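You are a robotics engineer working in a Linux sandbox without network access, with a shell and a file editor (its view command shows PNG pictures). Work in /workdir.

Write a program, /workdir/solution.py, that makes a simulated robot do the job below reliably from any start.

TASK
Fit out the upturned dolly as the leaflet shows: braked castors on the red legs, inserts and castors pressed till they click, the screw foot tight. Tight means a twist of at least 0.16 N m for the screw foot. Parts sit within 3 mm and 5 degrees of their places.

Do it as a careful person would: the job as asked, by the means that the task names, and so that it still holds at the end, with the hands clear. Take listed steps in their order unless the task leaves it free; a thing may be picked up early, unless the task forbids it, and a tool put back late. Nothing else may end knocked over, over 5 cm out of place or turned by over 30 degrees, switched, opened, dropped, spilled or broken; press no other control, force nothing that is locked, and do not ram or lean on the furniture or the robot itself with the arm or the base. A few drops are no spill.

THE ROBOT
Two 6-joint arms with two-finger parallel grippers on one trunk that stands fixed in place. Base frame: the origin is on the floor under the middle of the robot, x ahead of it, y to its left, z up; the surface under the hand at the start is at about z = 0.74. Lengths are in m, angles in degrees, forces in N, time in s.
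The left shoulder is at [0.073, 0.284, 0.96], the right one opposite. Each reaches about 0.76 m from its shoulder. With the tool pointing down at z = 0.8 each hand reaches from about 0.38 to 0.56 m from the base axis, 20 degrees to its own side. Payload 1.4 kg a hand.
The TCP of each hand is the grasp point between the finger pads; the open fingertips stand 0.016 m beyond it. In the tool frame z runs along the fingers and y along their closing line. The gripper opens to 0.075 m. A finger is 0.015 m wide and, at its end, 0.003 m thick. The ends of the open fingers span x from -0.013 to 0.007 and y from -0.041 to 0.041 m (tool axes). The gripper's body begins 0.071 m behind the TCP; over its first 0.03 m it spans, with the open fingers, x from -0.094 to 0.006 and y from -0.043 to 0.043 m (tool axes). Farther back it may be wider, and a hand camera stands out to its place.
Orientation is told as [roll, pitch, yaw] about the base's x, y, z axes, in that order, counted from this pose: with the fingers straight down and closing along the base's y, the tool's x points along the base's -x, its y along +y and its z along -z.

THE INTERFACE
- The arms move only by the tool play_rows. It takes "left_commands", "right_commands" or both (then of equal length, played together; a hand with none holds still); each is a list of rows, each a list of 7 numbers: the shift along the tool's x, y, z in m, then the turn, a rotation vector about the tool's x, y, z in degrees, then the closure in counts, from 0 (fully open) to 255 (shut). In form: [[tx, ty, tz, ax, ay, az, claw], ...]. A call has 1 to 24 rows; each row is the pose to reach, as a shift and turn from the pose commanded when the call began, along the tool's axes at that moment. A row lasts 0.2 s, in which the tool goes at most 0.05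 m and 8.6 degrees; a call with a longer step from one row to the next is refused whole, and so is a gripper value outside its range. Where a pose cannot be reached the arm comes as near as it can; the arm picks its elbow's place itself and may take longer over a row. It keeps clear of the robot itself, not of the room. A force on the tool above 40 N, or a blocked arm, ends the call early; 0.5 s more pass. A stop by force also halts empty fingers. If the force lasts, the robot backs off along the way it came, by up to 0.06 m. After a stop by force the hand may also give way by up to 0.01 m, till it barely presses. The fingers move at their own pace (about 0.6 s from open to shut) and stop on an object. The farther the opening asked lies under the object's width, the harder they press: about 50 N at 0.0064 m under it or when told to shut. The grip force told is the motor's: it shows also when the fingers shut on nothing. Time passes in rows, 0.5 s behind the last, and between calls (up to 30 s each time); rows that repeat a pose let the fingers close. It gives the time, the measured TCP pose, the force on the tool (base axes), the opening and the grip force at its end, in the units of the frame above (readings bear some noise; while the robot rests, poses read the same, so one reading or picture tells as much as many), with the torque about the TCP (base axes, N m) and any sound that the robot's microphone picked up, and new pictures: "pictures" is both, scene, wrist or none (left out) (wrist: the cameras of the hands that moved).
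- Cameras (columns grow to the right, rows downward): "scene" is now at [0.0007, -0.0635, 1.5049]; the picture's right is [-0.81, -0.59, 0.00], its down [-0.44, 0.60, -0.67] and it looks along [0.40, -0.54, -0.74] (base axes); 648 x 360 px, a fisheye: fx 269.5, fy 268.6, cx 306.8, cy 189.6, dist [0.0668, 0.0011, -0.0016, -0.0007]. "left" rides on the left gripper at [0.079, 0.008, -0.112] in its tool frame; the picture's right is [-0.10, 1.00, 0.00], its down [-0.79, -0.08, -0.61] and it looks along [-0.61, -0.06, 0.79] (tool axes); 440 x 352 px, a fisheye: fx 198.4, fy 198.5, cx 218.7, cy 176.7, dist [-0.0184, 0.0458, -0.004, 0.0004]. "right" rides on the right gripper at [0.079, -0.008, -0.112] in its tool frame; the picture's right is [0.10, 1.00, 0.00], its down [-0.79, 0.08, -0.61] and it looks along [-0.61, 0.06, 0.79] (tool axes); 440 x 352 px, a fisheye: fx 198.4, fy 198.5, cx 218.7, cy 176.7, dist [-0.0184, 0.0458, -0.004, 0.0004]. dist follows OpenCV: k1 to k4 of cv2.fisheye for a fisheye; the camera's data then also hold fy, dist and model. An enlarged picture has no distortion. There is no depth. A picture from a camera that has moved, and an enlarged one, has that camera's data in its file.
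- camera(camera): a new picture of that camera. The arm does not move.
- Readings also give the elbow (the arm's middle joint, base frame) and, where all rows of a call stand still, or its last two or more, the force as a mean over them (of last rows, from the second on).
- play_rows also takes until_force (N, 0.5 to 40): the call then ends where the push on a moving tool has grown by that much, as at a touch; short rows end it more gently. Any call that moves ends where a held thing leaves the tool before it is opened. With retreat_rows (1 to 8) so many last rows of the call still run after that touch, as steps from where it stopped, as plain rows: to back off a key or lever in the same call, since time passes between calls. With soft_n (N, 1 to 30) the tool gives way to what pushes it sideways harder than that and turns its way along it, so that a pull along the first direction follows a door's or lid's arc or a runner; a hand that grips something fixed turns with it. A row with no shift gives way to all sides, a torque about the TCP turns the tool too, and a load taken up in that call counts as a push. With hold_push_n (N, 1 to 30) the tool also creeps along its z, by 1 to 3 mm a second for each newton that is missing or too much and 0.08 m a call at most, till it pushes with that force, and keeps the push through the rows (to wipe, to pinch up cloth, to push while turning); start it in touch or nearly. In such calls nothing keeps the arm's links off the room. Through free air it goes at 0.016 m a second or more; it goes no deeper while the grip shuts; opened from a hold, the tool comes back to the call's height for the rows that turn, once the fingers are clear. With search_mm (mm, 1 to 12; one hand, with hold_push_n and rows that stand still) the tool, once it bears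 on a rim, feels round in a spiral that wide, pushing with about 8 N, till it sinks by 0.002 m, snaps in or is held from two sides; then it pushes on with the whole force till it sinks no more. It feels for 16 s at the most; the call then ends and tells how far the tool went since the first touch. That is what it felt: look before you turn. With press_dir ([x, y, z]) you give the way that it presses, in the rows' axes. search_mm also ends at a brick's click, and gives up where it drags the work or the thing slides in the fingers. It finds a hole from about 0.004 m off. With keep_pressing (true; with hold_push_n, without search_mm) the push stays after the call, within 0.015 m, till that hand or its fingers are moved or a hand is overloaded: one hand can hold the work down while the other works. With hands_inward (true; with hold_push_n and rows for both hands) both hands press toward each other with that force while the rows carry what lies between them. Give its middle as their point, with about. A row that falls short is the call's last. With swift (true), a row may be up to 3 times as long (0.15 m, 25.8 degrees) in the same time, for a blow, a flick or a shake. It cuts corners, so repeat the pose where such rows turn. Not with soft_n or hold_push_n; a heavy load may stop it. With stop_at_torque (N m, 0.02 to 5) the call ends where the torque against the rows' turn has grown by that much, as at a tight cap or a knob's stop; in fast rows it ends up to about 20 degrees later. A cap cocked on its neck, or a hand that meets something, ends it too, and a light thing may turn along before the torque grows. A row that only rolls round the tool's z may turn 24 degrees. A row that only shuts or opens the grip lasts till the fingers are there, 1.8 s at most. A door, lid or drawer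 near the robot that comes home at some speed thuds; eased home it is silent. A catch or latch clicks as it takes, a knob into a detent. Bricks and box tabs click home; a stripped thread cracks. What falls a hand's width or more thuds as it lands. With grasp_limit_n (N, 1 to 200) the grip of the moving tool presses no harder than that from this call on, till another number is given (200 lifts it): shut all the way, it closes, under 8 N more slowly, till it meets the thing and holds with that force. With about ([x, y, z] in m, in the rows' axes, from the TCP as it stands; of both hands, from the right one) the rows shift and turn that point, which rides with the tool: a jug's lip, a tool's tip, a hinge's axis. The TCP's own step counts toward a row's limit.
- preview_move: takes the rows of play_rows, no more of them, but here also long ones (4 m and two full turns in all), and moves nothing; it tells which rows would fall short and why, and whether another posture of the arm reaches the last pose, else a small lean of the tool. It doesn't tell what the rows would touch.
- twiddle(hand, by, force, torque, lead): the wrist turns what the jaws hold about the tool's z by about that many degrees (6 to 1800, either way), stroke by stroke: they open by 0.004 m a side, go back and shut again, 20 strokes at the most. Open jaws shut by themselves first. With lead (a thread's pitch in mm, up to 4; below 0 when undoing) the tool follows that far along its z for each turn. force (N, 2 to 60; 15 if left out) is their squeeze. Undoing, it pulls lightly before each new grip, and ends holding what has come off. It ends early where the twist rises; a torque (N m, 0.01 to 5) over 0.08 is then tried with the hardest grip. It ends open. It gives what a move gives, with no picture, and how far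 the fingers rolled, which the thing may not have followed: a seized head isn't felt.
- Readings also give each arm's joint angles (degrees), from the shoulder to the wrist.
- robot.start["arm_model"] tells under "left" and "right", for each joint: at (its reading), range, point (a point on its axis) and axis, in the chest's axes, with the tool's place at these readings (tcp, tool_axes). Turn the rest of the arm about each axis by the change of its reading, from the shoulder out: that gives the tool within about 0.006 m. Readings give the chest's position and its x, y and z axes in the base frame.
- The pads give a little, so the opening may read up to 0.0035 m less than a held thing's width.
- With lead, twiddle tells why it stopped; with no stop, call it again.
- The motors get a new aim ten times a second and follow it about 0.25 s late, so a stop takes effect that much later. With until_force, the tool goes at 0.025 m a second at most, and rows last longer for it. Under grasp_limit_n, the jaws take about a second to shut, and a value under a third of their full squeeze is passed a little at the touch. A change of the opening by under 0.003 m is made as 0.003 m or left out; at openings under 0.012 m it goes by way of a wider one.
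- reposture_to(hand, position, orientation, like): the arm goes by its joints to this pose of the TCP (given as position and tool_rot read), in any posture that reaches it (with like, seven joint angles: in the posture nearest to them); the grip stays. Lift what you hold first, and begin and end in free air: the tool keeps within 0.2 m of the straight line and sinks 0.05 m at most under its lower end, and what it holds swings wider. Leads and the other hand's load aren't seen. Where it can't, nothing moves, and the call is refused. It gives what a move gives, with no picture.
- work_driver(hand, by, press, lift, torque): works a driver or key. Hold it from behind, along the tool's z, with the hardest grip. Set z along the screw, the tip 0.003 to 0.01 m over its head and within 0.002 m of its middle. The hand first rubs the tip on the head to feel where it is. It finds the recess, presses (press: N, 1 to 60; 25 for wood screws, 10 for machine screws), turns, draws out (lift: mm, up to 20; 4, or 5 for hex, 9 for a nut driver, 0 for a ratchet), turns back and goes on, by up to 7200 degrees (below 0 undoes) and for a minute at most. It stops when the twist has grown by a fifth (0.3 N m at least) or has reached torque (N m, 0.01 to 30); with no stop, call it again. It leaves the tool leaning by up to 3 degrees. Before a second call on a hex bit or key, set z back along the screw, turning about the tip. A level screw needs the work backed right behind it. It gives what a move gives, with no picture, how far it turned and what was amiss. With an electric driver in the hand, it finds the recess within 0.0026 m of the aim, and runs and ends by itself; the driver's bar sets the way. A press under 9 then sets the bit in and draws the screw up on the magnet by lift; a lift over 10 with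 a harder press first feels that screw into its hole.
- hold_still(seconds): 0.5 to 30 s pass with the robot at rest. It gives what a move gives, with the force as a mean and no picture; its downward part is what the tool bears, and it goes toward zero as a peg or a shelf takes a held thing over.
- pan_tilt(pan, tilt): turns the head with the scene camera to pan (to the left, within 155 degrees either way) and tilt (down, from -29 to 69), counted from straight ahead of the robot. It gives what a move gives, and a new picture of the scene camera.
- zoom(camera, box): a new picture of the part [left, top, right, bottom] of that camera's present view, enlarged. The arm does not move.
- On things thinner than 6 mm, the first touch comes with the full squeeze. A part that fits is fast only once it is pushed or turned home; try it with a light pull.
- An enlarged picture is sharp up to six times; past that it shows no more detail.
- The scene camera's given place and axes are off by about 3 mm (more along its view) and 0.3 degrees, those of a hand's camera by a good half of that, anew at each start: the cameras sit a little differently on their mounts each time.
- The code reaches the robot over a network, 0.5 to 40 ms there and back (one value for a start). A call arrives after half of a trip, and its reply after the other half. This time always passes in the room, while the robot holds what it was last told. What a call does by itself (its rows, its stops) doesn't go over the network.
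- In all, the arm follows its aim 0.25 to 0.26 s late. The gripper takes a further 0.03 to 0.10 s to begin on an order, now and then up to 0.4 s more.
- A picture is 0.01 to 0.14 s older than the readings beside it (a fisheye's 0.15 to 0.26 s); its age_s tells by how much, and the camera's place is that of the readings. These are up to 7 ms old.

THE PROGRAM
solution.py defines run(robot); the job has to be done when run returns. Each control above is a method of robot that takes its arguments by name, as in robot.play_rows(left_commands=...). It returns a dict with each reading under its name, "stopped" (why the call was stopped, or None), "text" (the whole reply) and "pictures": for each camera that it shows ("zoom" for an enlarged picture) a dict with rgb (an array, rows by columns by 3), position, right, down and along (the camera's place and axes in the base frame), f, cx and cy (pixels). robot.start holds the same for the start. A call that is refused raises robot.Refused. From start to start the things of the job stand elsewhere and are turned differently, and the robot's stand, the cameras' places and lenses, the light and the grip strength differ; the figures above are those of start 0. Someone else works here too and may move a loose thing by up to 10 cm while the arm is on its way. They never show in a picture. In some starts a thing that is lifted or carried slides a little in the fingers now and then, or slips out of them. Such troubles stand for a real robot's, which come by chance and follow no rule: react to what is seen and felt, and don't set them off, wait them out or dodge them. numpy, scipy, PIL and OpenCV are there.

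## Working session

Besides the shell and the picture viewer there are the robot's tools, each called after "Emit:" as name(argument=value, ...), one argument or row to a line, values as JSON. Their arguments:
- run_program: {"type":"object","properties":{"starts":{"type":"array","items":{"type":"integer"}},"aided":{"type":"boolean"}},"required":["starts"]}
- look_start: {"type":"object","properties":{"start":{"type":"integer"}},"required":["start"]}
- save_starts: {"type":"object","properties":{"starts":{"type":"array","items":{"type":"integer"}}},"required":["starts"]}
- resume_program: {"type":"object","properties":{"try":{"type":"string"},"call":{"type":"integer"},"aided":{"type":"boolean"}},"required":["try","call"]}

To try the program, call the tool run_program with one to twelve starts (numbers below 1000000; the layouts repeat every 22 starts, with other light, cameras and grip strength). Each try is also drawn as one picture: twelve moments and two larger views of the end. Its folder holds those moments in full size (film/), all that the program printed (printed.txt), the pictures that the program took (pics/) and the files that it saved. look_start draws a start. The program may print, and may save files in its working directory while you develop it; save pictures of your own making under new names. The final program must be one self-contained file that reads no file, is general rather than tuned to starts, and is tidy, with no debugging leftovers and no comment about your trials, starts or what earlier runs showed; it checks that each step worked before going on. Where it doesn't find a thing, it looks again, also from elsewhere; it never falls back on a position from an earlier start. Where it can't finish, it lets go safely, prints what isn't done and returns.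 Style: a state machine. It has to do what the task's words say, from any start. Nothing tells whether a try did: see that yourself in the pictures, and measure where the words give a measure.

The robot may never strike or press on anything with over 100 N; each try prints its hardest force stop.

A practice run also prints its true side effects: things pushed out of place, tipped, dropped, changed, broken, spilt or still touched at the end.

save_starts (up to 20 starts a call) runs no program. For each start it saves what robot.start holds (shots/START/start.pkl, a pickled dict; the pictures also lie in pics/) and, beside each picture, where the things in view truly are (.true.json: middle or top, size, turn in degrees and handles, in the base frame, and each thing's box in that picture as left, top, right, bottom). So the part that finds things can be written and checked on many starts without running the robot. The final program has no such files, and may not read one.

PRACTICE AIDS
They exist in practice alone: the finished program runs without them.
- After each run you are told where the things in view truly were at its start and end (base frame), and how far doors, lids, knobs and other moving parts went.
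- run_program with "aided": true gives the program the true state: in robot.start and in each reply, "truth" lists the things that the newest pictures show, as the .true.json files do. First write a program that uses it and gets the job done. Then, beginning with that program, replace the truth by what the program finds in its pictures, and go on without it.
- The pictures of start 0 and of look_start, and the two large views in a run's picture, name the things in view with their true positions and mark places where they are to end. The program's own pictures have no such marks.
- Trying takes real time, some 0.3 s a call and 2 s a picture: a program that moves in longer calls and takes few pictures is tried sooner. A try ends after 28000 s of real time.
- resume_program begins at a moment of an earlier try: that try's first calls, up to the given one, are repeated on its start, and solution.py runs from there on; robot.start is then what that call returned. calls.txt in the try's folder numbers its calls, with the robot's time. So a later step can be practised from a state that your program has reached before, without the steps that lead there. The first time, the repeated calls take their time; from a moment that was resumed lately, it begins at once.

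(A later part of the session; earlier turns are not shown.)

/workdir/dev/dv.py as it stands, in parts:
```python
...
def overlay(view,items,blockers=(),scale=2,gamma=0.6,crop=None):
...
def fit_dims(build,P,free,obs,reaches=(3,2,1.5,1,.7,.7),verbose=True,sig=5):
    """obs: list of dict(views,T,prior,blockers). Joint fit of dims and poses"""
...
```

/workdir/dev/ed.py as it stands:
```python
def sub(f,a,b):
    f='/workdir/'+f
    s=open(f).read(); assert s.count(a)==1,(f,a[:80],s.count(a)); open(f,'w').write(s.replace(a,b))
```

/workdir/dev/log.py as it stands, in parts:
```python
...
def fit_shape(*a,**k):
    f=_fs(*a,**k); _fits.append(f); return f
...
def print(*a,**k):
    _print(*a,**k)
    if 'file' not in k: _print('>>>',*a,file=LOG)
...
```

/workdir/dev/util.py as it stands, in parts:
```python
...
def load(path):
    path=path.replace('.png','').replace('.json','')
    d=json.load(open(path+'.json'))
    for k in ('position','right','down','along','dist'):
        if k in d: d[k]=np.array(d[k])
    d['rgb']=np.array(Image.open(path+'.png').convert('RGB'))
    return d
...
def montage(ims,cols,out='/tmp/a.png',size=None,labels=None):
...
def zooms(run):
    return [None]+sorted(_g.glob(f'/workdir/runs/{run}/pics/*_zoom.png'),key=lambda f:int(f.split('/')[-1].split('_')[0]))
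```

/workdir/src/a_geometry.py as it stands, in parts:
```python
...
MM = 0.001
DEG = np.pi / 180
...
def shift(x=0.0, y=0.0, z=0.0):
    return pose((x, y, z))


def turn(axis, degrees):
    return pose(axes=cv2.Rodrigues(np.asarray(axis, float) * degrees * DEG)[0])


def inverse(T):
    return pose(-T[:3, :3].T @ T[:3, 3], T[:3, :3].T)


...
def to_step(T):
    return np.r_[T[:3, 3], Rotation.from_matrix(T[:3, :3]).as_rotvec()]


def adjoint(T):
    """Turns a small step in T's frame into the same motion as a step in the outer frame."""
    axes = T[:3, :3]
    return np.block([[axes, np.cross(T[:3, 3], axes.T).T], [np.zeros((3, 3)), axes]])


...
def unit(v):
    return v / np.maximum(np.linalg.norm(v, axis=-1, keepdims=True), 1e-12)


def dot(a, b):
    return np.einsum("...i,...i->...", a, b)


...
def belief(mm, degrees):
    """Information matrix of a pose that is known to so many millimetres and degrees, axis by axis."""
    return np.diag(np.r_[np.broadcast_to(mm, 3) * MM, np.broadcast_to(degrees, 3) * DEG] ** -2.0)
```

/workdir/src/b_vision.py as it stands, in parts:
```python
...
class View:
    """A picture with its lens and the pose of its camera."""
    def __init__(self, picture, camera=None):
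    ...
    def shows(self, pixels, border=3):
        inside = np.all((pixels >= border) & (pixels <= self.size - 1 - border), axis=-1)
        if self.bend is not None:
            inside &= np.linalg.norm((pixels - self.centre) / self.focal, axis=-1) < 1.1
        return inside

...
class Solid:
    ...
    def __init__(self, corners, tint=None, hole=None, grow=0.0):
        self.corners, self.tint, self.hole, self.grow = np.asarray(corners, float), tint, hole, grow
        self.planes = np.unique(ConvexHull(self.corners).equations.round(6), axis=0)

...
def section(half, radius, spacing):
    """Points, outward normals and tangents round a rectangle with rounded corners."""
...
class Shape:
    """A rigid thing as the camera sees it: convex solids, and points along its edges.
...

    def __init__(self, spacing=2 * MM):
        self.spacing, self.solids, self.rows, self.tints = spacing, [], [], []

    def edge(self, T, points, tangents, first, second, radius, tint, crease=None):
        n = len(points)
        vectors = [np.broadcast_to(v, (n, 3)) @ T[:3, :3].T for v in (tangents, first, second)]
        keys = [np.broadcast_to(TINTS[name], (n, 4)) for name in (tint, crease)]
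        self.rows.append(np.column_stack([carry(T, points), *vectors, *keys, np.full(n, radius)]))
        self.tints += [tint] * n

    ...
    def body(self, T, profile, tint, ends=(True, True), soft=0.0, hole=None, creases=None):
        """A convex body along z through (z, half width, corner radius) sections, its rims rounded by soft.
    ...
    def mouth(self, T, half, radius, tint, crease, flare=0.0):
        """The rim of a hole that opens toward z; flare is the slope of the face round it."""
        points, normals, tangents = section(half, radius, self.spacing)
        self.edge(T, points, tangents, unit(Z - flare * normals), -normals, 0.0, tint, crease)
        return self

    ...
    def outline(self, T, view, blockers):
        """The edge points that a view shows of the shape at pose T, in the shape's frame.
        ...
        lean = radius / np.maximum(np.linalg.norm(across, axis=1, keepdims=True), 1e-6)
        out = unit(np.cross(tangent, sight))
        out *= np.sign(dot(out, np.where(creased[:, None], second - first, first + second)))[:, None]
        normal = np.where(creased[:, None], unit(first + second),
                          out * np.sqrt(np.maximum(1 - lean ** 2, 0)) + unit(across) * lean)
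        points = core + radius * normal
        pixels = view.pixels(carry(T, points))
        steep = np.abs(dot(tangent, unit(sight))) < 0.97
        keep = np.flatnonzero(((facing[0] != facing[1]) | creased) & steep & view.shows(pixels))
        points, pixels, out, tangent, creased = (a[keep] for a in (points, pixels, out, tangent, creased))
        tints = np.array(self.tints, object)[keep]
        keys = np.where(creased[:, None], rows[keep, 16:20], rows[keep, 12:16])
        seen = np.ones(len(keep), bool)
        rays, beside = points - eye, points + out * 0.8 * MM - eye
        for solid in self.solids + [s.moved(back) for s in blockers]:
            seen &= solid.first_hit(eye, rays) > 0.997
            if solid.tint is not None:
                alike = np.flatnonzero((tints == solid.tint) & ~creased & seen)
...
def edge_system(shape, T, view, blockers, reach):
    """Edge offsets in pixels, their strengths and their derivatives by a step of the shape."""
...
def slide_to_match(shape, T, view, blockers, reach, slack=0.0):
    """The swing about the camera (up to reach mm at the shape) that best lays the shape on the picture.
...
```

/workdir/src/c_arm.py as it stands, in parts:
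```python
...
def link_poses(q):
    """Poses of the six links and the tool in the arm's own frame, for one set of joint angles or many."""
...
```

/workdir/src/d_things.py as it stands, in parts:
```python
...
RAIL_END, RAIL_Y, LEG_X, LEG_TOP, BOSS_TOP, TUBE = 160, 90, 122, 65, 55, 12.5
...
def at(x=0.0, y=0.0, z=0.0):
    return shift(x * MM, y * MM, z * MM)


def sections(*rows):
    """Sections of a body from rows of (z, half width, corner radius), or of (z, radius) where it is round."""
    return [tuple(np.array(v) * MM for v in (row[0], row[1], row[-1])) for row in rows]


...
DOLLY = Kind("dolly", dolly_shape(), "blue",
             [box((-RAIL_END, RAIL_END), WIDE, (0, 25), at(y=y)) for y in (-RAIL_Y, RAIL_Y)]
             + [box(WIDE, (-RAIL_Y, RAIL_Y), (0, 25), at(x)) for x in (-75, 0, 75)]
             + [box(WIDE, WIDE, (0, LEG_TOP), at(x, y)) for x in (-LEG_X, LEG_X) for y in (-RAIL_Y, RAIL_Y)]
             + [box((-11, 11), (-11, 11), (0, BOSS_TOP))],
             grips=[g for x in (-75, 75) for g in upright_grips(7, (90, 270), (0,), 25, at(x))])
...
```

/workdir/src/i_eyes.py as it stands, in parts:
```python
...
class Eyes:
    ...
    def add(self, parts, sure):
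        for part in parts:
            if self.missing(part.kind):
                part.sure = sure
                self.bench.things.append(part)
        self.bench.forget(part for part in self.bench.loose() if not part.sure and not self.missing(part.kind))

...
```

```bash
cd /workdir/dev; python -c "
from dv import *
np.set_printoptions(precision=2, suppress=True, linewidth=170, floatmode='fixed', sign=' ')
for tag,a,q,j,t,f in pickle.load(open('../runs/031_start3/fr.pkl','rb')):
    A,Q=link_poses(a)[-1],link_poses(q)[-1]
    print('%-5s %.1f'%(tag,t),q-a,(Q[:3,3]-A[:3,3])*1e3,to_step(Q@inverse(A))[3:]/DEG,j)
"
```

```text
go    4.7 [-0.10 -0.25  0.09  0.42 -0.16 -0.28] [-1.80  0.80  1.40] [ 0.26  0.15  0.20] [-38.2, 38.4, 0.0, 79.4, 53.2, 93.5, 21.3]
same  5.6 [-0.10 -0.25  0.08  0.44 -0.16 -0.28] [-1.80  0.80  1.50] [ 0.26  0.15  0.20] [-38.2, 38.4, 0.0, 79.4, 53.2, 93.5, 21.3]
same  6.5 [-0.10 -0.25  0.08  0.44 -0.16 -0.28] [-1.80  0.80  1.50] [ 0.26  0.15  0.20] [-38.2, 38.4, 0.0, 79.4, 53.2, 93.5, 21.3]
same  7.4 [-0.09 -0.23  0.05  0.45 -0.16 -0.27] [-1.70  0.80  1.50] [ 0.26  0.15  0.20] [-38.2, 38.4, 0.0, 79.4, 53.2, 93.5, 21.3]
same  8.3 [-0.09 -0.23  0.05  0.45 -0.16 -0.27] [-1.70  0.80  1.50] [ 0.26  0.15  0.20] [-38.2, 38.4, 0.0, 79.4, 53.2, 93.5, 21.3]
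same  9.3 [-0.09 -0.23  0.05  0.45 -0.16 -0.27] [-1.70  0.80  1.50] [ 0.26  0.15  0.20] [-38.2, 38.4, 0.0, 79.4, 53.2, 93.5, 21.3]
same  10.2 [-0.09 -0.23  0.05  0.45 -0.16 -0.27] [-1.70  0.80  1.50] [ 0.26  0.15  0.20] [-38.2, 38.4, 0.0, 79.4, 53.2, 93.5, 21.3]
y1    10.9 [-0.13 -0.15 -0.10  0.51 -0.16 -0.31] [-1.60  0.30  1.50] [ 0.26  0.15  0.20] [-38.2, 38.4, 0.0, 79.4, 53.2, 93.5, 21.3]
y1    11.6 [-0.08 -0.15 -0.08  0.26 -0.18 -0.27] [-0.60  0.10  1.40] [ 0.14 -0.04  0.22] [-38.1, 38.4, 0.0, 79.4, 53.0, 93.5, 21.4]
y1    12.3 [-0.13 -0.08 -0.21  0.33 -0.18 -0.33] [-0.60 -0.40  1.50] [ 0.14 -0.04  0.22] [-38.1, 38.4, 0.0, 79.4, 53.0, 93.5, 21.4]
y1    13.0 [-0.17 -0.03 -0.30  0.36 -0.19 -0.37] [-0.60 -0.80  1.50] [ 0.14 -0.04  0.22] [-38.1, 38.4, 0.0, 79.4, 53.0, 93.5, 21.4]
y1    13.8 [-0.12  0.09  0.04  0.09 -0.26 -0.30] [-0.90  0.20 -0.80] [ 0.31  0.07  0.22] [-38.0, 38.4, 0.0, 79.9, 52.6, 93.5, 21.5]
y1    14.5 [-0.18  0.17 -0.06  0.11 -0.26 -0.36] [-0.90 -0.30 -0.90] [ 0.31  0.07  0.22] [-38.0, 38.4, 0.0, 79.9, 52.7, 93.5, 21.5]
y1    15.2 [-0.19  0.21 -0.03  0.04 -0.27 -0.37] [-0.90 -0.40 -1.30] [ 0.31  0.07  0.22] [-37.9, 38.4, 0.0, 80.0, 52.6, 93.5, 21.6]
y1    15.9 [-0.18  0.24 -0.16  0.14 -0.26 -0.36] [-0.70 -0.50 -1.00] [ 0.31  0.07  0.22] [-37.9, 38.3, 0.0, 80.0, 52.6, 93.5, 21.6]
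y1    16.6 [-0.24  0.30 -0.23  0.15 -0.27 -0.42] [-0.80 -1.00 -1.10] [ 0.31  0.07  0.22] [-37.9, 38.4, 0.0, 80.0, 52.6, 93.5, 21.6]
y1    17.4 [-0.29  0.36 -0.34  0.19 -0.28 -0.47] [-0.80 -1.50 -1.10] [ 0.31  0.07  0.22] [-37.9, 38.3, 0.0, 80.1, 52.6, 93.5, 21.6]
y1    18.1 [-0.19  0.49 -0.47  0.30 -0.30 -0.36] [-0.20 -0.80 -1.40] [ 0.40  0.12  0.22] [-37.7, 38.3, 0.0, 80.1, 52.6, 93.5, 21.8]
y1    18.8 [-0.09  0.49 -0.53  0.39 -0.20 -0.27] [ 0.00 -0.40 -1.20] [ 0.35  0.20  0.20] [-37.6, 38.4, 0.0, 80.1, 52.7, 93.5, 21.9]
y1    19.5 [-0.12  0.52 -0.59  0.39 -0.29 -0.29] [ 0.30 -0.50 -1.10] [ 0.40  0.12  0.22] [-37.5, 38.3, 0.0, 80.2, 52.6, 93.6, 22.0]
y1    20.2 [-0.16  0.58 -0.67  0.40 -0.30 -0.33] [ 0.30 -0.90 -1.20] [ 0.40  0.12  0.22] [-37.5, 38.3, 0.0, 80.2, 52.6, 93.5, 22.0]
y1    20.9 [-0.09  0.64 -0.77  0.54 -0.33 -0.26] [ 0.60 -0.30 -1.20] [ 0.48  0.17  0.22] [-37.4, 38.2, 0.0, 80.3, 52.6, 93.6, 22.1]
y3    22.1 [-0.05  0.58 -0.62  0.45 -0.32 -0.22] [ 0.50  0.10 -1.40] [ 0.48  0.17  0.22] [-37.4, 38.2, 0.0, 80.3, 52.6, 93.6, 22.1]
y3    23.2 [-0.08  0.49 -0.48  0.40 -0.31 -0.15] [ 0.10  0.20 -1.40] [ 0.48  0.17  0.12] [-37.5, 38.2, 0.0, 80.3, 52.6, 93.6, 22.1]
y3    24.3 [ 0.01  0.43 -0.38  0.36 -0.31 -0.16] [ 0.30  0.90 -1.40] [ 0.48  0.17  0.22] [-37.5, 38.3, 0.0, 80.3, 52.6, 93.6, 22.1]
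y3    25.4 [ 0.07  0.38 -0.30  0.33 -0.30 -0.10] [ 0.40  1.40 -1.40] [ 0.48  0.17  0.22] [-37.5, 38.2, 0.0, 80.3, 52.6, 93.6, 22.1]
y3    26.5 [ 0.03  0.27 -0.14  0.20 -0.25 -0.05] [ 0.10  1.10 -1.30] [ 0.40  0.12  0.12] [-37.6, 38.3, 0.0, 80.3, 52.6, 93.5, 22.1]
y3    27.6 [ 0.01  0.21 -0.13  0.25 -0.26 -0.06] [-0.10  1.10 -0.90] [ 0.40  0.12  0.12] [-37.6, 38.3, 0.0, 80.2, 52.6, 93.5, 22.0]
y3    28.8 [ 0.04  0.18 -0.09  0.23 -0.25 -0.04] [-0.10  1.30 -0.90] [ 0.40  0.12  0.12] [-37.7, 38.3, 0.0, 80.2, 52.6, 93.5, 21.9]
y3    29.9 [ 0.03  0.11 -0.13  0.26 -0.22 -0.06] [-0.00  1.00 -0.20] [ 0.31  0.07  0.12] [-37.7, 38.3, 0.0, 80.0, 52.7, 93.5, 21.9]
y3    31.0 [ 0.07  0.05 -0.04  0.22 -0.21 -0.02] [-0.00  1.40 -0.20] [ 0.31  0.07  0.12] [-37.7, 38.3, 0.0, 80.0, 52.7, 93.5, 21.9]
y3    32.1 [ 0.08  0.03 -0.30  0.29 -0.23 -0.02] [ 1.00  0.80  1.10] [ 0.19 -0.12  0.13] [-37.8, 38.3, 0.0, 79.6, 52.8, 93.5, 21.8]
y3    33.2 [ 0.07 -0.04 -0.18  0.24 -0.23 -0.03] [ 0.70  0.90  1.10] [ 0.19 -0.12  0.13] [-37.8, 38.3, 0.0, 79.7, 52.8, 93.5, 21.8]
y3    34.4 [ 0.10 -0.20 -0.07  0.19 -0.19 -0.00] [ 0.70  1.10  1.70] [ 0.10 -0.17  0.13] [-37.9, 38.3, 0.0, 79.5, 52.9, 93.5, 21.7]
y3    35.5 [ 0.10 -0.24  0.03  0.13 -0.19 -0.01] [ 0.50  1.20  1.60] [ 0.10 -0.17  0.13] [-37.9, 38.3, 0.0, 79.5, 52.9, 93.5, 21.7]
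y3    36.6 [ 0.09 -0.36  0.22  0.06 -0.19 -0.01] [ 0.10  1.50  1.60] [ 0.10 -0.17  0.13] [-38.0, 38.3, 0.0, 79.5, 52.9, 93.5, 21.6]
y3    37.7 [ 0.04 -0.36  0.27  0.01 -0.20 -0.06] [-0.20  1.20  1.40] [ 0.10 -0.17  0.13] [-38.1, 38.3, 0.0, 79.5, 52.8, 93.5, 21.6]
z1    38.4 [ 0.08 -0.01 -0.35  0.29 -0.19 -0.02] [ 1.20  0.50  1.60] [ 0.10 -0.17  0.13] [-38.0, 38.6, 0.0, 79.0, 53.0, 93.5, 21.6]
z1    39.2 [ 0.08 -0.09 -0.34  0.26 -0.15 -0.03] [ 1.30  0.30  2.10] [ 0.01 -0.22  0.13] [-38.0, 38.6, 0.0, 79.1, 52.9, 93.5, 21.6]
z1    39.9 [-0.07 -0.15 -0.40  0.37 -0.18 -0.18] [ 0.50 -0.60  2.80] [ 0.01 -0.22  0.13] [-38.2, 38.6, 0.0, 79.1, 52.9, 93.5, 21.4]
z1    40.6 [-0.03 -0.01 -0.46  0.42 -0.11 -0.13] [ 0.50 -0.40  2.00] [ 0.05 -0.09  0.12] [-38.1, 38.8, 0.0, 79.1, 52.8, 93.5, 21.4]
z1    41.3 [-0.06 -0.07 -0.49  0.38 -0.18 -0.17] [ 0.80 -0.70  2.60] [ 0.01 -0.22  0.13] [-38.2, 38.8, 0.0, 79.1, 52.7, 93.5, 21.4]
z1    42.0 [-0.07 -0.09 -0.58  0.49 -0.18 -0.18] [ 0.80 -0.80  3.10] [ 0.01 -0.22  0.13] [-38.2, 38.8, 0.0, 79.1, 52.7, 93.5, 21.4]
z1    42.8 [-0.08 -0.09 -0.64  0.55 -0.18 -0.19] [ 0.80 -0.90  3.40] [ 0.01 -0.22  0.13] [-38.2, 38.8, 0.0, 79.1, 52.6, 93.5, 21.4]
z1    43.5 [-0.02 -0.13 -0.65  0.60 -0.17 -0.13] [ 1.00 -0.50  3.70] [ 0.01 -0.22  0.13] [-38.1, 38.8, 0.0, 79.2, 52.6, 93.5, 21.4]
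z1    44.2 [ 0.02 -0.07 -0.61  0.50 -0.18 -0.18] [ 1.30 -0.30  3.10] [ 0.01 -0.22  0.23] [-38.1, 38.8, 0.0, 79.4, 52.3, 93.5, 21.4]
rep   45.9 [-0.17  0.54 -0.20  0.14 -0.15 -0.33] [-1.10 -0.50 -3.00] [ 0.38  0.34  0.18] [-38.3, 39.2, 0.0, 79.1, 52.9, 93.5, 21.2]
rep   47.6 [-0.21  0.28 -0.06  0.17 -0.12 -0.38] [-1.70 -0.60 -1.70] [ 0.30  0.29  0.18] [-38.4, 38.9, 0.0, 79.2, 53.0, 93.5, 21.1]
rep   49.4 [-0.27  0.33 -0.32  0.23 -0.18 -0.44] [-1.10 -1.40 -1.00] [ 0.26  0.15  0.20] [-38.4, 39.0, 0.0, 79.0, 53.0, 93.5, 21.1]
rep   51.1 [-0.22  0.54 -0.65  0.45 -0.21 -0.39] [-0.40 -1.30 -1.10] [ 0.35  0.20  0.20] [-38.3, 39.2, 0.0, 78.7, 53.2, 93.5, 21.2]
rep   52.8 [-0.11  0.58 -0.30  0.30 -0.17 -0.27] [-0.90  0.10 -2.80] [ 0.47  0.39  0.18] [-38.2, 39.2, 0.0, 79.0, 53.0, 93.5, 21.3]
rep   54.5 [-0.08  0.44 -0.19  0.24 -0.13 -0.25] [-0.90  0.20 -2.30] [ 0.38  0.34  0.18] [-38.2, 39.1, 0.0, 79.0, 53.0, 93.6, 21.3]
rep   56.2 [-0.16  0.45 -0.22  0.24 -0.15 -0.32] [-1.20 -0.30 -2.30] [ 0.38  0.34  0.18] [-38.3, 39.2, 0.0, 79.0, 53.1, 93.5, 21.2]
rep   58.0 [-0.15  0.51 -0.02  0.09 -0.18 -0.31] [-1.50  0.10 -3.50] [ 0.47  0.39  0.18] [-38.3, 39.2, 0.0, 79.2, 52.9, 93.5, 21.3]
shake 59.7 [-0.14 -0.08  0.34 -0.27 -0.02 -0.14] [-1.10 -0.50 -0.90] [-0.00 -0.00 -0.00] [-38.3, 38.5, 0.0, 79.7, 52.5, 93.7, 21.5]
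shake 61.4 [-0.22 -0.04  0.22 -0.21 -0.10 -0.03] [-1.00 -1.00 -0.60] [ 0.05 -0.09 -0.18] [-38.3, 38.6, 0.0, 79.5, 52.6, 93.7, 21.6]
shake 63.1 [-0.08 -0.10  0.17 -0.07 -0.01 -0.08] [-0.70 -0.20  0.00] [ 0.00  0.00 -0.00] [-38.2, 38.5, 0.0, 79.5, 52.7, 93.7, 21.5]
shake 64.9 [-0.01  0.05 -0.04 -0.15 -0.07 -0.12] [ 0.60 -0.40 -0.20] [-0.04 -0.14  0.12] [-38.1, 38.7, 0.0, 79.3, 52.6, 93.7, 21.5]
shake 66.6 [-0.05  0.11  0.31 -0.32 -0.03  0.06] [-0.50  0.10 -2.10] [ 0.09  0.05 -0.10] [-38.2, 38.7, 0.0, 79.6, 52.4, 93.7, 21.6]
shake 68.3 [ 0.05  0.07  0.09 -0.20 -0.08  0.05] [ 0.60  0.40 -0.90] [ 0.05 -0.09  0.02] [-38.1, 38.8, 0.0, 79.3, 52.6, 93.7, 21.7]
shake 70.0 [-0.04  0.04  0.08 -0.02 -0.03  0.07] [-0.40  0.10 -0.60] [ 0.09  0.05 -0.10] [-38.2, 38.6, 0.0, 79.4, 52.7, 93.7, 21.7]
shake 71.7 [-0.04 -0.11  0.11 -0.01 -0.01 -0.04] [-0.50 -0.00  0.30] [ 0.00  0.00  0.00] [-38.2, 38.5, 0.0, 79.4, 52.8, 93.6, 21.6]
```

```bash
cd /workdir; python -c "
import json
d=json.load(open('shots/1/pics/000_scene.true.json'));print(json.dumps(d)[:1500])"; grep -v "reloc\|parts" runs/029_start2/log.txt | cut -c1-150 | head -120
```

```text
{"time_s": 0.0, "things": [{"name": "end buffer", "centre": [0.246, -0.753, 0.752], "size": [0.03, 0.025, 0.025], "yaw": -110.0, "tilt": 0, "foot_top_z": [0.74, 0.765]}, {"name": "bumper ring", "centre": [0.236, -0.017, 0.748], "size": [0.056, 0.056, 0.016], "yaw": -85.0, "tilt": 0, "foot_top_z": [0.74, 0.756], "box": [227, 225, 248, 245]}, {"name": "end buffer", "centre": [0.301, -0.751, 0.752], "size": [0.03, 0.025, 0.025], "yaw": 83.0, "tilt": 0, "foot_top_z": [0.74, 0.765]}, {"name": "bumper ring", "centre": [0.317, 0.023, 0.748], "size": [0.056, 0.056, 0.016], "yaw": -83.0, "tilt": 0, "foot_top_z": [0.74, 0.756], "box": [200, 215, 220, 235]}, {"name":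 "end buffer", "centre": [0.469, -0.767, 0.752], "size": [0.03, 0.025, 0.025], "yaw": -92.0, "tilt": 0, "foot_top_z": [0.74, 0.765], "box": [339, 51, 348, 60]}, {"name": "bumper ring", "centre": [0.424, 0.024, 0.748], "size": [0.056, 0.056, 0.016], "yaw": -108.0, "tilt": 0, "foot_top_z": [0.74, 0.756], "box": [179, 192, 198, 210]}, {"name": "end buffer", "centre": [0.475, -0.719, 0.752], "size": [0.03, 0.025, 0.025], "yaw": 83.0, "tilt": 0, "foot_top_z": [0.74, 0.765], "box": [330, 55, 340, 65]}, {"name": "bumper ring", "centre": [0.538, -0.011, 0.748], "size": [0.056, 0.056, 0.016], "yaw": -83.0, "tilt": 0, "foot_top_z": [0.74, 0.756], "box": [168, 162, 185, 180]}, {"name": "leg insert", "centre": [0.216, -0.692, 0.756], "size": [0.025, 0.025, 0.032], "yaw": -112.0, "tilt": 0, "foot_top_z": [0.74, 0.772]}, {"name": "plain c
SURVEY t=0 call=0 
CALIBRATE t=7 call=7 
   dolly #8 719/0.89 x2 [-1.28  0.4   0.04] local [ 0.   -0.   -0.04]
   dolly #8 614/0.73 x1 [-0.16  0.2   0.02] local [-0.27  0.16  0.39]
   dolly #8 561/0.76 x1 [-0.23 -0.15 -0.15] local [ 0.05 -0.14  0.03]
   dolly #8 535/0.66 x1 [-0.03  0.05 -0.04] local [-0.1  -0.35  0.53]
   dolly #8 565/0.70 x1 [-0.06  0.    0.01] local [-0.05 -0.03  0.06]
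SEARCH t=41 call=19 
SEARCH t=46 call=21 
SEARCH t=54 call=23 
SEARCH t=63 call=25 
SEARCH t=67 call=27 
SEARCH t=72 call=29 
SEARCH t=76 call=31 
SEARCH t=82 call=33 
SEARCH t=85 call=35 
SEARCH t=89 call=37 
SEARCH t=93 call=39 
SEARCH t=101 call=41 
SEARCH t=105 call=43 
SURVEY t=105 call=43 
>>> survey: a pose is out of reach
RECOVER t=105 call=43 
CHOOSE t=112 call=46 
LOOK t=112 call=46 end buffer[ 0.31 -0.72] -> red corner 1 cost 13 lean 0
GRASP t=123 call=50 
   settle [ 0.59 -0.28 -0.31]
CARRY t=136 call=56 
   load #22 69/0.83 x1  [-1.4   0.15  0.4 ] [-0.96 -0.71 -0.34] w 22.9
   dolly #22 72/0.86 x1 [0.38 0.11 0.07] local [ 0.01 -0.19 -0.38]
INSERT t=140 call=58 
   dolly #23 102/0.84 x1 [-2.63 -3.17  1.2 ] local [0.03 1.98 3.89]
   settle [-1.22 -0.52 -1.88]
   feed to 6 gap 17.4 [-2.8 -0.7  3.4]
   feed to 21 gap 17.8 [-3.   4.4  5. ]
CARRY t=153 call=66 
   load #24 75/0.91 x1  [ 0.08 -0.13  0.1 ] [ 0.48 -0.99  0.03] w 22.6
   dolly #24 81/0.89 x1 [ 0.81  0.18 -0.27] local [ 2.04  1.65 -0.38]
INSERT t=154 call=68 
   dolly #25 103/0.77 x1 [ 0.2   0.37 -0.16] local [0.11 1.96 3.23]
   settle [ 0.97  2.29 -0.18]
   feed to 6 gap 14.7 [-2.4 -1.5  6.4]
   feed to 21 gap 16.9 [0.4 3.  1.5]
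CARRY t=168 call=76 
   load #26 77/0.93 x1  [ 0.06 -0.1  -0.01] [-0.02 -0.71  0.27] w 22.6
   dolly #26 81/0.89 x1 [ 0.22  0.22 -0.12] local [ 1.34  1.06 -0.98]
INSERT t=169 call=78 
   dolly #27 88/0.68 x1 [-0.26 -0.48  0.03] local [-0.72  0.62  3.33]
   settle [-0.9   0.34 -1.47]
   feed to 6 gap 17.4 [-0.5 -4.   4. ]
   feed to 21 gap 20.0 [0.8 0.6 1. ]
CARRY t=183 call=86 
   load #28 78/0.92 x1  [-0.04 -0.01  0.07] [ 0.06 -0.04  0.11] w 22.6
   dolly #28 80/0.87 x1 [ 0.43  0.28 -0.04] local [ 1.7   1.19 -0.78]
INSERT t=184 call=88 
   dolly #29 120/0.78 x1 [ 0.36  0.66 -0.32] local [ 0.98  1.07 -2.61]
   settle [ 2.03 -2.67  0.14]
   feed to 6 gap 14.8 [-4.2  0.8  4.1]
   feed to 21 gap 14.8 [-1.4  3.1  1.2]
CARRY t=197 call=96 
   load #30 76/0.92 x1  [-0.03  0.05  0.08] [ 0.1  -0.28  0.08] w 22.6
   dolly #30 81/0.89 x1 [-0.34 -0.91 -0.28] local [ 0.57 -0.33 -0.01]
INSERT t=199 call=98 
   dolly #31 106/0.83 x1 [-0.21 -0.16  0.13] local [-0.82  1.2   4.26]
   settle [ 0.67 -0.8   0.2 ]
   feed to 6 gap 14.1 [-0.4 -2.9  1.6]
   feed to 21 gap 16.9 [ 0.9  0.  -1.3]
CARRY t=212 call=106 
   load #32 80/0.90 x1  [ 0.08 -0.05 -0.01] [ 0.06  0.18 -0.  ] w 22.6
   dolly #32 81/0.88 x1 [ 0.04 -0.11 -0.09] local [ 1.07  0.58 -0.77]
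INSERT t=213 call=108 
   dolly #33 109/0.76 x1 [ 0.01  0.42 -0.28] local [ 0.45  0.68 -2.24]
   settle [0.06 0.08 0.12]
   feed to 6 gap 9.5 [-1.5  0.2  2.5]
   feed to 0 gap 4.9 [ 0.5 -1.6 -1.1]
PRESS t=225 call=115 
RELEASE t=226 call=116 twist -0.02
CHECK t=231 call=119 
   dolly #34 93/0.88 x1 [-0.12  0.19  0.03] local [-1.52 -0.04  3.93]
   seated #34 end buffer 68/1.00 x1 [ 0.27 -0.44  1.74  0.54 -0.79  0.99] 
CHOOSE t=233 call=121 
LOOK t=233 call=121 end buffer[ 0.24 -0.74] -> [ 0.22 -0.66] cost 40 lean 0
GRASP t=240 call=124 
   settle [0.16 0.23 0.1 ]
CARRY t=251 call=129 
   load #36 70/0.99 x1  [-1.53 -0.06 -0.51] [ 0.85 -0.52  0.43] w 27.8
LAY t=258 call=132 
CHOOSE t=265 call=137 
LOOK t=265 call=137 end buffer[ 0.22 -0.66] -> red corner 2 cost 0 lean 0
GRASP t=271 call=140 
   settle [-0.7   0.3  -0.85]
CARRY t=285 call=147 
   load #38 106/0.84 x1  [-0.44  0.17  0.14] [-0.23 -0.06  0.28] w 22.6
   dolly #38 80/0.87 x1 [0.12 0.2  0.02] local [-0.13  0.8  -1.32]
INSERT t=290 call=149 
   dolly #39 99/0.73 x1 [0.04 0.34 0.05] local [-0.18  1.27 -1.91]
   settle [ 0.34 -0.42  0.57]
   feed to 6 gap 10.7 [ 1.7 -2.9  2.4]
   feed to 21 gap 19.7 [-4.1  3.7 -0.5]
CARRY t=304 call=157 
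   load #40 111/0.88 x1  [-0.06 -0.07  0.11] [-0.38 -0.52  0.22] w 22.6
   dolly #40 71/0.85 x1 [ 0.44  0.01 -0.11] local [ 0.46  0.66 -0.66]
INSERT t=305 call=159 
   dolly #41 74/0.60 x2 [-3.17  2.88 -1.73] local [ 0.32 -2.23  4.5 ]
   settle [ 0.64  0.21 -0.02]
   feed to 6 gap 12.7 [ 2.  -4.1  1.4]
   feed to 21 gap 22.7 [-7.4  5.7  0.4]
CARRY t=318 call=167 
   load #42 113/0.90 x1  [0.02 0.02 0.01] [ 0.03 -0.35 -0.16] w 22.6
   dolly #42 81/0.88 x1 [ 0.3  -0.18  0.37] local [ 1.66 -1.64 -0.46]
INSERT t=320 call=169 
   dolly #43 63/0.48 x2 the dolly is not where it was 
>>> insert: the dolly is not where it was
RECOVER t=322 call=171 
CARRY t=326 call=174 
   load #44 115/0.90 x1  [ 0.02 -0.04 -0.1 ] [-0.51 -0.04  0.13] w 22.6
   dolly #44 79/0.87 x1 [0.16 0.13 0.25] local [ 1.22 -0.94 -0.95]
INSERT t=327 call=176 
   dolly #45 71/0.54 x2 [-0.73  0.72 -0.34] local [-1.05  0.14  1.25]
   settle [ 0.04 -0.18 -0.47]
```

```bash
cd /workdir/dev; cat > q3.py <<'E'
from dv import *
import sys
Zs=zooms(sys.argv[1]); ims=[]
D=shift(.37,-.39,.74)@turn(Z,-90)
for n in map(int,sys.argv[2:]):
    v=View(load(Zs[n])); best=None
    for dx in (-15,0,15):
      for dy in (-15,0,15):
        T=at(dx,dy)@D
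        s,T=slide_to_match(DOLLY.shape,T,v,[],25,3)
        lever=adjoint(inverse(T)@v.camera); prior=np.linalg.inv(lever@np.linalg.inv(belief(10,2))@lever.T)
        f=fit_shape(DOLLY.shape,T,[v],prior,(8,5,3,2,1,.6,.6),[])
        if best is None or f.found>best.found: best=f
    print(n,best.found,best.share,best.error)
    ims.append(overlay(v,[(DOLLY.shape,best.T)],[],2))
montage(ims,2,size=780)
E
rm -f /tmp/a.png; python q3.py 029_start2 22 23 33 43
```

```text
22 72 0.8571428571428571 0.10037306686111393
23 102 0.8429752066115702 0.1189617143559192
33 102 0.8360655737704918 0.13727276190576443
43 92 0.736 0.16434352743744152
```

View /tmp/a.png

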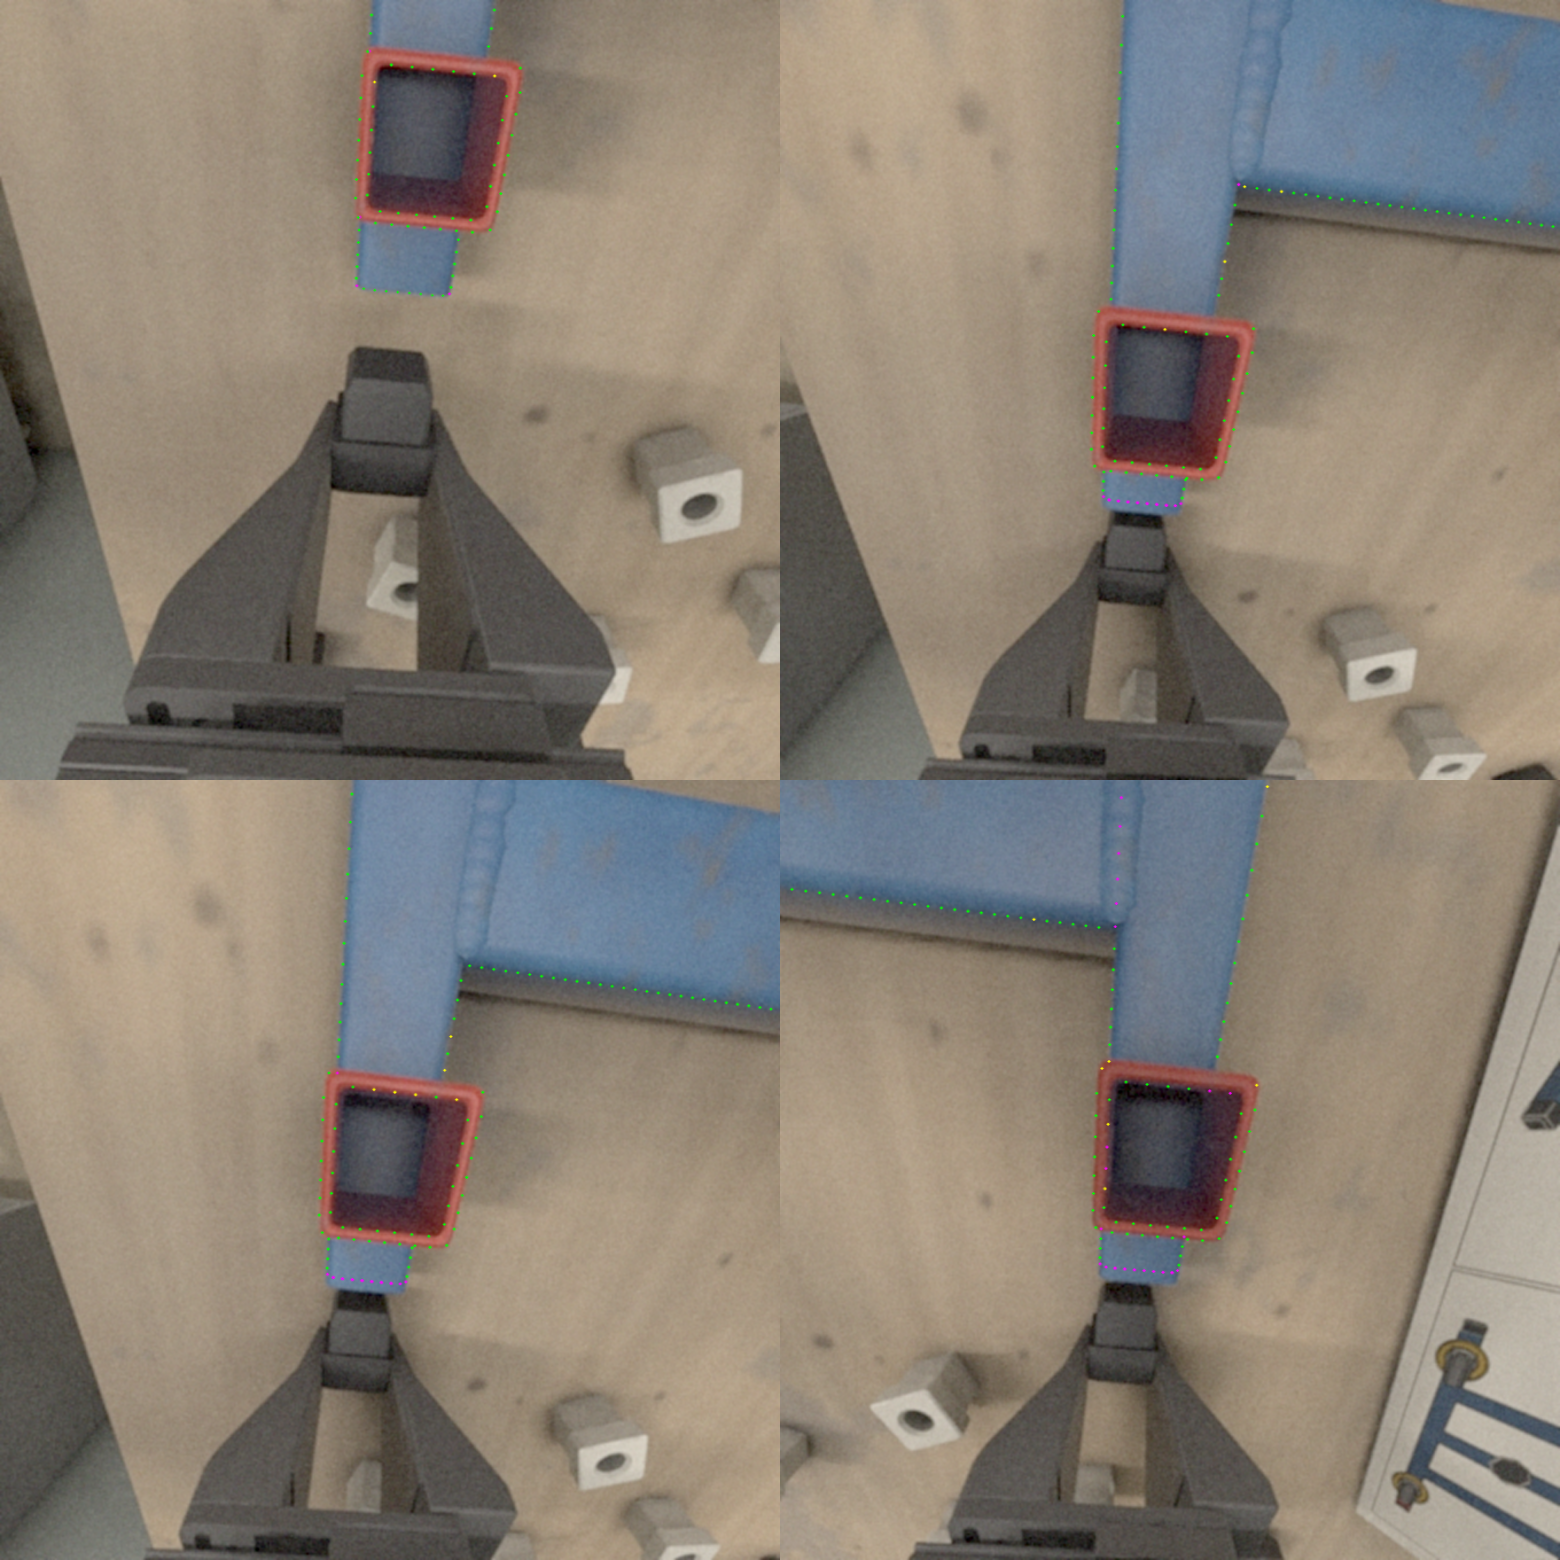

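```bash
cd /workdir/dev; python - <<'E'
from ed import sub
f='src/b_vision.py'
sub(f,'''    def __init__(self, spacing=2 * MM):
        self.spacing, self.solids, self.rows, self.tints = spacing, [], [], []
''','''    def __init__(self, spacing=2 * MM, gloss=0.0):
        self.spacing, self.solids, self.rows, self.tints = spacing, [], [], []
        self.gloss = gloss    # sine of the glancing angle under which a face mirrors the table and loses its colour
''')
sub(f,'''        keep = np.flatnonzero(((facing[0] != facing[1]) | creased) & steep & view.shows(pixels))
''','''        plain = np.maximum(dot(first, unit(sight)), dot(second, unit(sight))) >= self.gloss
        keep = np.flatnonzero(((facing[0] != facing[1]) | creased) & steep & plain & view.shows(pixels))
''')
E
cat > q4.py <<'E'
from dv import *
import re
D=shift(.37,-.39,.74)@turn(Z,-90); rec=[]
for run in ('029_start1','029_start2','029_start3'):
  Zs=zooms(run); ns=sorted({int(m) for m in re.findall(r'dolly #(\d+)',open(f'../runs/{run}/log.txt').read())}); ns=[4,5,6,7]+ns[:14]
  for n in ns:
    if run[-1]=='3' and n>24: continue
    v=View(load(Zs[n])); best=None; DOLLY.shape.gloss=.55
    for dx,dy in ((0,0),(-15,0),(15,0),(0,15),(0,-15)):
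        s,T=slide_to_match(DOLLY.shape,at(dx,dy)@D,v,[],25,3)
        lever=adjoint(inverse(T)@v.camera); prior=np.linalg.inv(lever@np.linalg.inv(belief(10,2))@lever.T)
        f=fit_shape(DOLLY.shape,T,[v],prior,(8,5,3,2,1,.6,.6),[])
        if best is None or f.found>best.found: best=f
    print(run,n,best.found,round(best.share,2),end=' | ')
    if best.share<.7: continue
    prev=set()
    for g in (.7,.6,.5,.4,.3,.2,.1,0):
        DOLLY.shape.gloss=g; p,px,nr,k=DOLLY.shape.outline(best.T,v,[]); off,st,sl,sc=edge_system(DOLLY.shape,best.T,v,[],4)
        for i in range(len(p)):
            key=tuple(p[i].round(5))
            if key not in prev and k[i][0]==-.5: rec.append((g,off[i]/sc[i],st[i]))
            prev.add(key)
rec=np.array(rec); print()
for g in np.unique(rec[:,0]):
    r=rec[rec[:,0]==g]; s=r[r[:,2]>.3]
    print(g,len(r),'strong %.2f'%(len(s)/len(r)),np.percentile(s[:,1],[5,15,30,50,70,85,95]).round(2))
E
time python q4.py
```

```text
029_start1 4 435 0.73 | 029_start1 5 481 0.89 | 029_start1 6 330 0.92 | 029_start1 7 431 0.73 | 029_start1 8 437 0.86 | 029_start1 14 62 0.84 | 029_start1 15 73 0.84 | 029_start1 16 65 0.89 | 029_start1 17 74 0.84 | 029_start1 18 66 0.89 | 029_start1 19 66 0.93 | 029_start1 20 67 0.89 | 029_start1 21 73 0.83 | 029_start1 22 67 0.89 | 029_start1 23 68 0.78 | 029_start1 24 68 0.89 | 029_start1 25 75 0.83 | 029_start1 26 67 0.87 | 029_start2 4 416 0.73 | 029_start2 5 463 0.83 | 029_start2 6 420 0.86 | 029_start2 7 426 0.7 | 029_start2 8 435 0.84 | 029_start2 22 72 0.88 | 029_start2 23 86 0.86 | 029_start2 24 81 0.91 | 029_start2 25 101 0.91 | 029_start2 26 80 0.9 | 029_start2 27 106 0.87 | 029_start2 28 80 0.89 | 029_start2 29 106 0.87 | 029_start2 30 81 0.91 | 029_start2 31 102 0.87 | 029_start2 32 81 0.9 | 029_start2 33 99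 0.88 | 029_start2 34 68 0.89 | 029_start3 4 431 0.73 | 029_start3 5 470 0.84 | 029_start3 6 382 0.88 | 029_start3 7 447 0.76 | 029_start3 8 445 0.87 | 029_start3 15 72 0.88 | 029_start3 16 90 0.85 | 029_start3 17 66 0.88 | 029_start3 19 48 0.98 | 029_start3 20 100 0.86 | 029_start3 21 68 0.89 | 029_start3 24 353 0.74 | 
0.0 686 strong 0.85 [-1.63 -0.94 -0.66 -0.3  -0.12 -0.03  0.21]
0.1 1246 strong 0.87 [-4.12 -3.49 -2.63 -1.9  -1.43 -0.93  0.14]
0.2 813 strong 0.85 [-4.47 -3.65 -2.65 -1.81 -0.99 -0.17  0.18]
0.3 688 strong 0.87 [-3.56 -1.89 -1.19 -0.77 -0.53 -0.27 -0.11]
0.4 440 strong 1.00 [-1.53 -0.9  -0.66 -0.36 -0.2  -0.02  0.07]
0.5 971 strong 0.96 [-1.59 -0.97 -0.68 -0.32 -0.18 -0.02  0.12]
0.6 404 strong 0.63 [-1.77 -0.89 -0.14 -0.01  0.07  0.15  0.43]
0.7 5301 strong 0.94 [-0.42 -0.15 -0.04  0.01  0.07  0.16  0.3 ]
real	0m14.719s
user	0m16.016s
sys	0m0.251s
```

```bash
cd /workdir/dev; cat > q5.py <<'E'
from dv import *
import re
D=shift(.37,-.39,.74)@turn(Z,-90); obs=[]
def build(P):
    RAIL_END,LEG_TOP,BOSS_TOP,CB,R,RL,M,MR,LW=[P[k] for k in 'end top boss cb r rl m mr lw'.split()]
    shape, tube = Shape(3 * MM,.55), (TUBE, R)
    for sy in (-1, 1):
        shape.body(at(0, sy * RAIL_Y, TUBE) @ turn(Y, 90), sections((-RAIL_END, *tube), (RAIL_END, *tube)), "blue", ends=(False, False))
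        for sx in (-1, 1):
            end = at(sx * RAIL_END, sy * RAIL_Y, TUBE) @ turn(Y, 90 * sx)
            shape.mouth(end, 10.5 * MM, 0.8 * MM, "light", "light")
            points, normals, tangents = section(TUBE * MM, R * MM, shape.spacing)
            shape.edge(end, points, tangents, normals, Z, 0, None, "blue")
            top = normals @ end[2, :3] > 0.9
            shape.edge(end, points[top], tangents[top], normals[top], Z, 0, "blue")
            leg = at(sx * LEG_X, sy * RAIL_Y)
            shape.body(leg, sections((2 * TUBE, LW, RL), (LEG_TOP, LW, RL)), "red" if sx > 0 else "blue", ends=(False, True))
            shape.mouth(leg @ at(z=LEG_TOP), M * MM, MR * MM, "light", "light")
    for x in (-CB, 0, CB):
        shape.body(at(x, 0, TUBE) @ turn(X, 90), sections((-74.5, *tube), (74.5, *tube)), "blue", ends=(False, False))
    shape.body(I, sections((2 * TUBE, 10.5), (BOSS_TOP, 10.5)), "light", ends=(False, True))
    return shape.mouth(at(z=BOSS_TOP), 5 * MM, 5 * MM, "light", "light")
P=dict(end=160,top=65,boss=55,cb=75,r=3.5,rl=2.3,m=10.5,mr=.8,lw=12.5)
S=build(P)
for run in ('029_start1','029_start2','029_start3'):
  Zs=zooms(run); ns=sorted({int(m) for m in re.findall(r'dolly #(\d+)',open(f'../runs/{run}/log.txt').read())}); ns=[4,5,6,7]+ns[:8]
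  for n in ns:
    if run[-1]=='3' and n>24: continue
    v=View(load(Zs[n])); best=None
    for dx,dy in ((0,0),(-15,0),(15,0),(0,15),(0,-15)):
        s,T=slide_to_match(S,at(dx,dy)@D,v,[],25,3)
        lever=adjoint(inverse(T)@v.camera); prior=np.linalg.inv(lever@np.linalg.inv(belief(10,3))@lever.T)
        f=fit_shape(S,T,[v],prior,(8,5,3,2,1,.6,.6),[])
        if best is None or f.found>best.found: best=f;pr=prior
    if best.share>.7: obs.append(dict(views=[v],T=best.T,T0=best.T,prior=pr,blockers=[]))
fit_dims(build,P,['end','top','boss','cb','r','m','lw'],obs,reaches=(2,1,.7,.7))
E
time python q5.py
```

```text
2 share 0.82 end=159.81 top=64.77 boss=54.61 cb=75.04 r=3.59 m=10.44 lw=12.41
1 share 0.82 end=159.77 top=64.74 boss=54.52 cb=75.05 r=3.63 m=10.44 lw=12.40
0.7 share 0.82 end=159.74 top=64.73 boss=54.49 cb=75.05 r=3.66 m=10.44 lw=12.40
0.7 share 0.82 end=159.73 top=64.72 boss=54.47 cb=75.05 r=3.66 m=10.43 lw=12.39
sd end=0.08 top=0.12 boss=0.21 cb=0.04 r=0.11 m=0.03 lw=0.03
real	0m17.696s
user	0m19.275s
sys	0m0.340s
```

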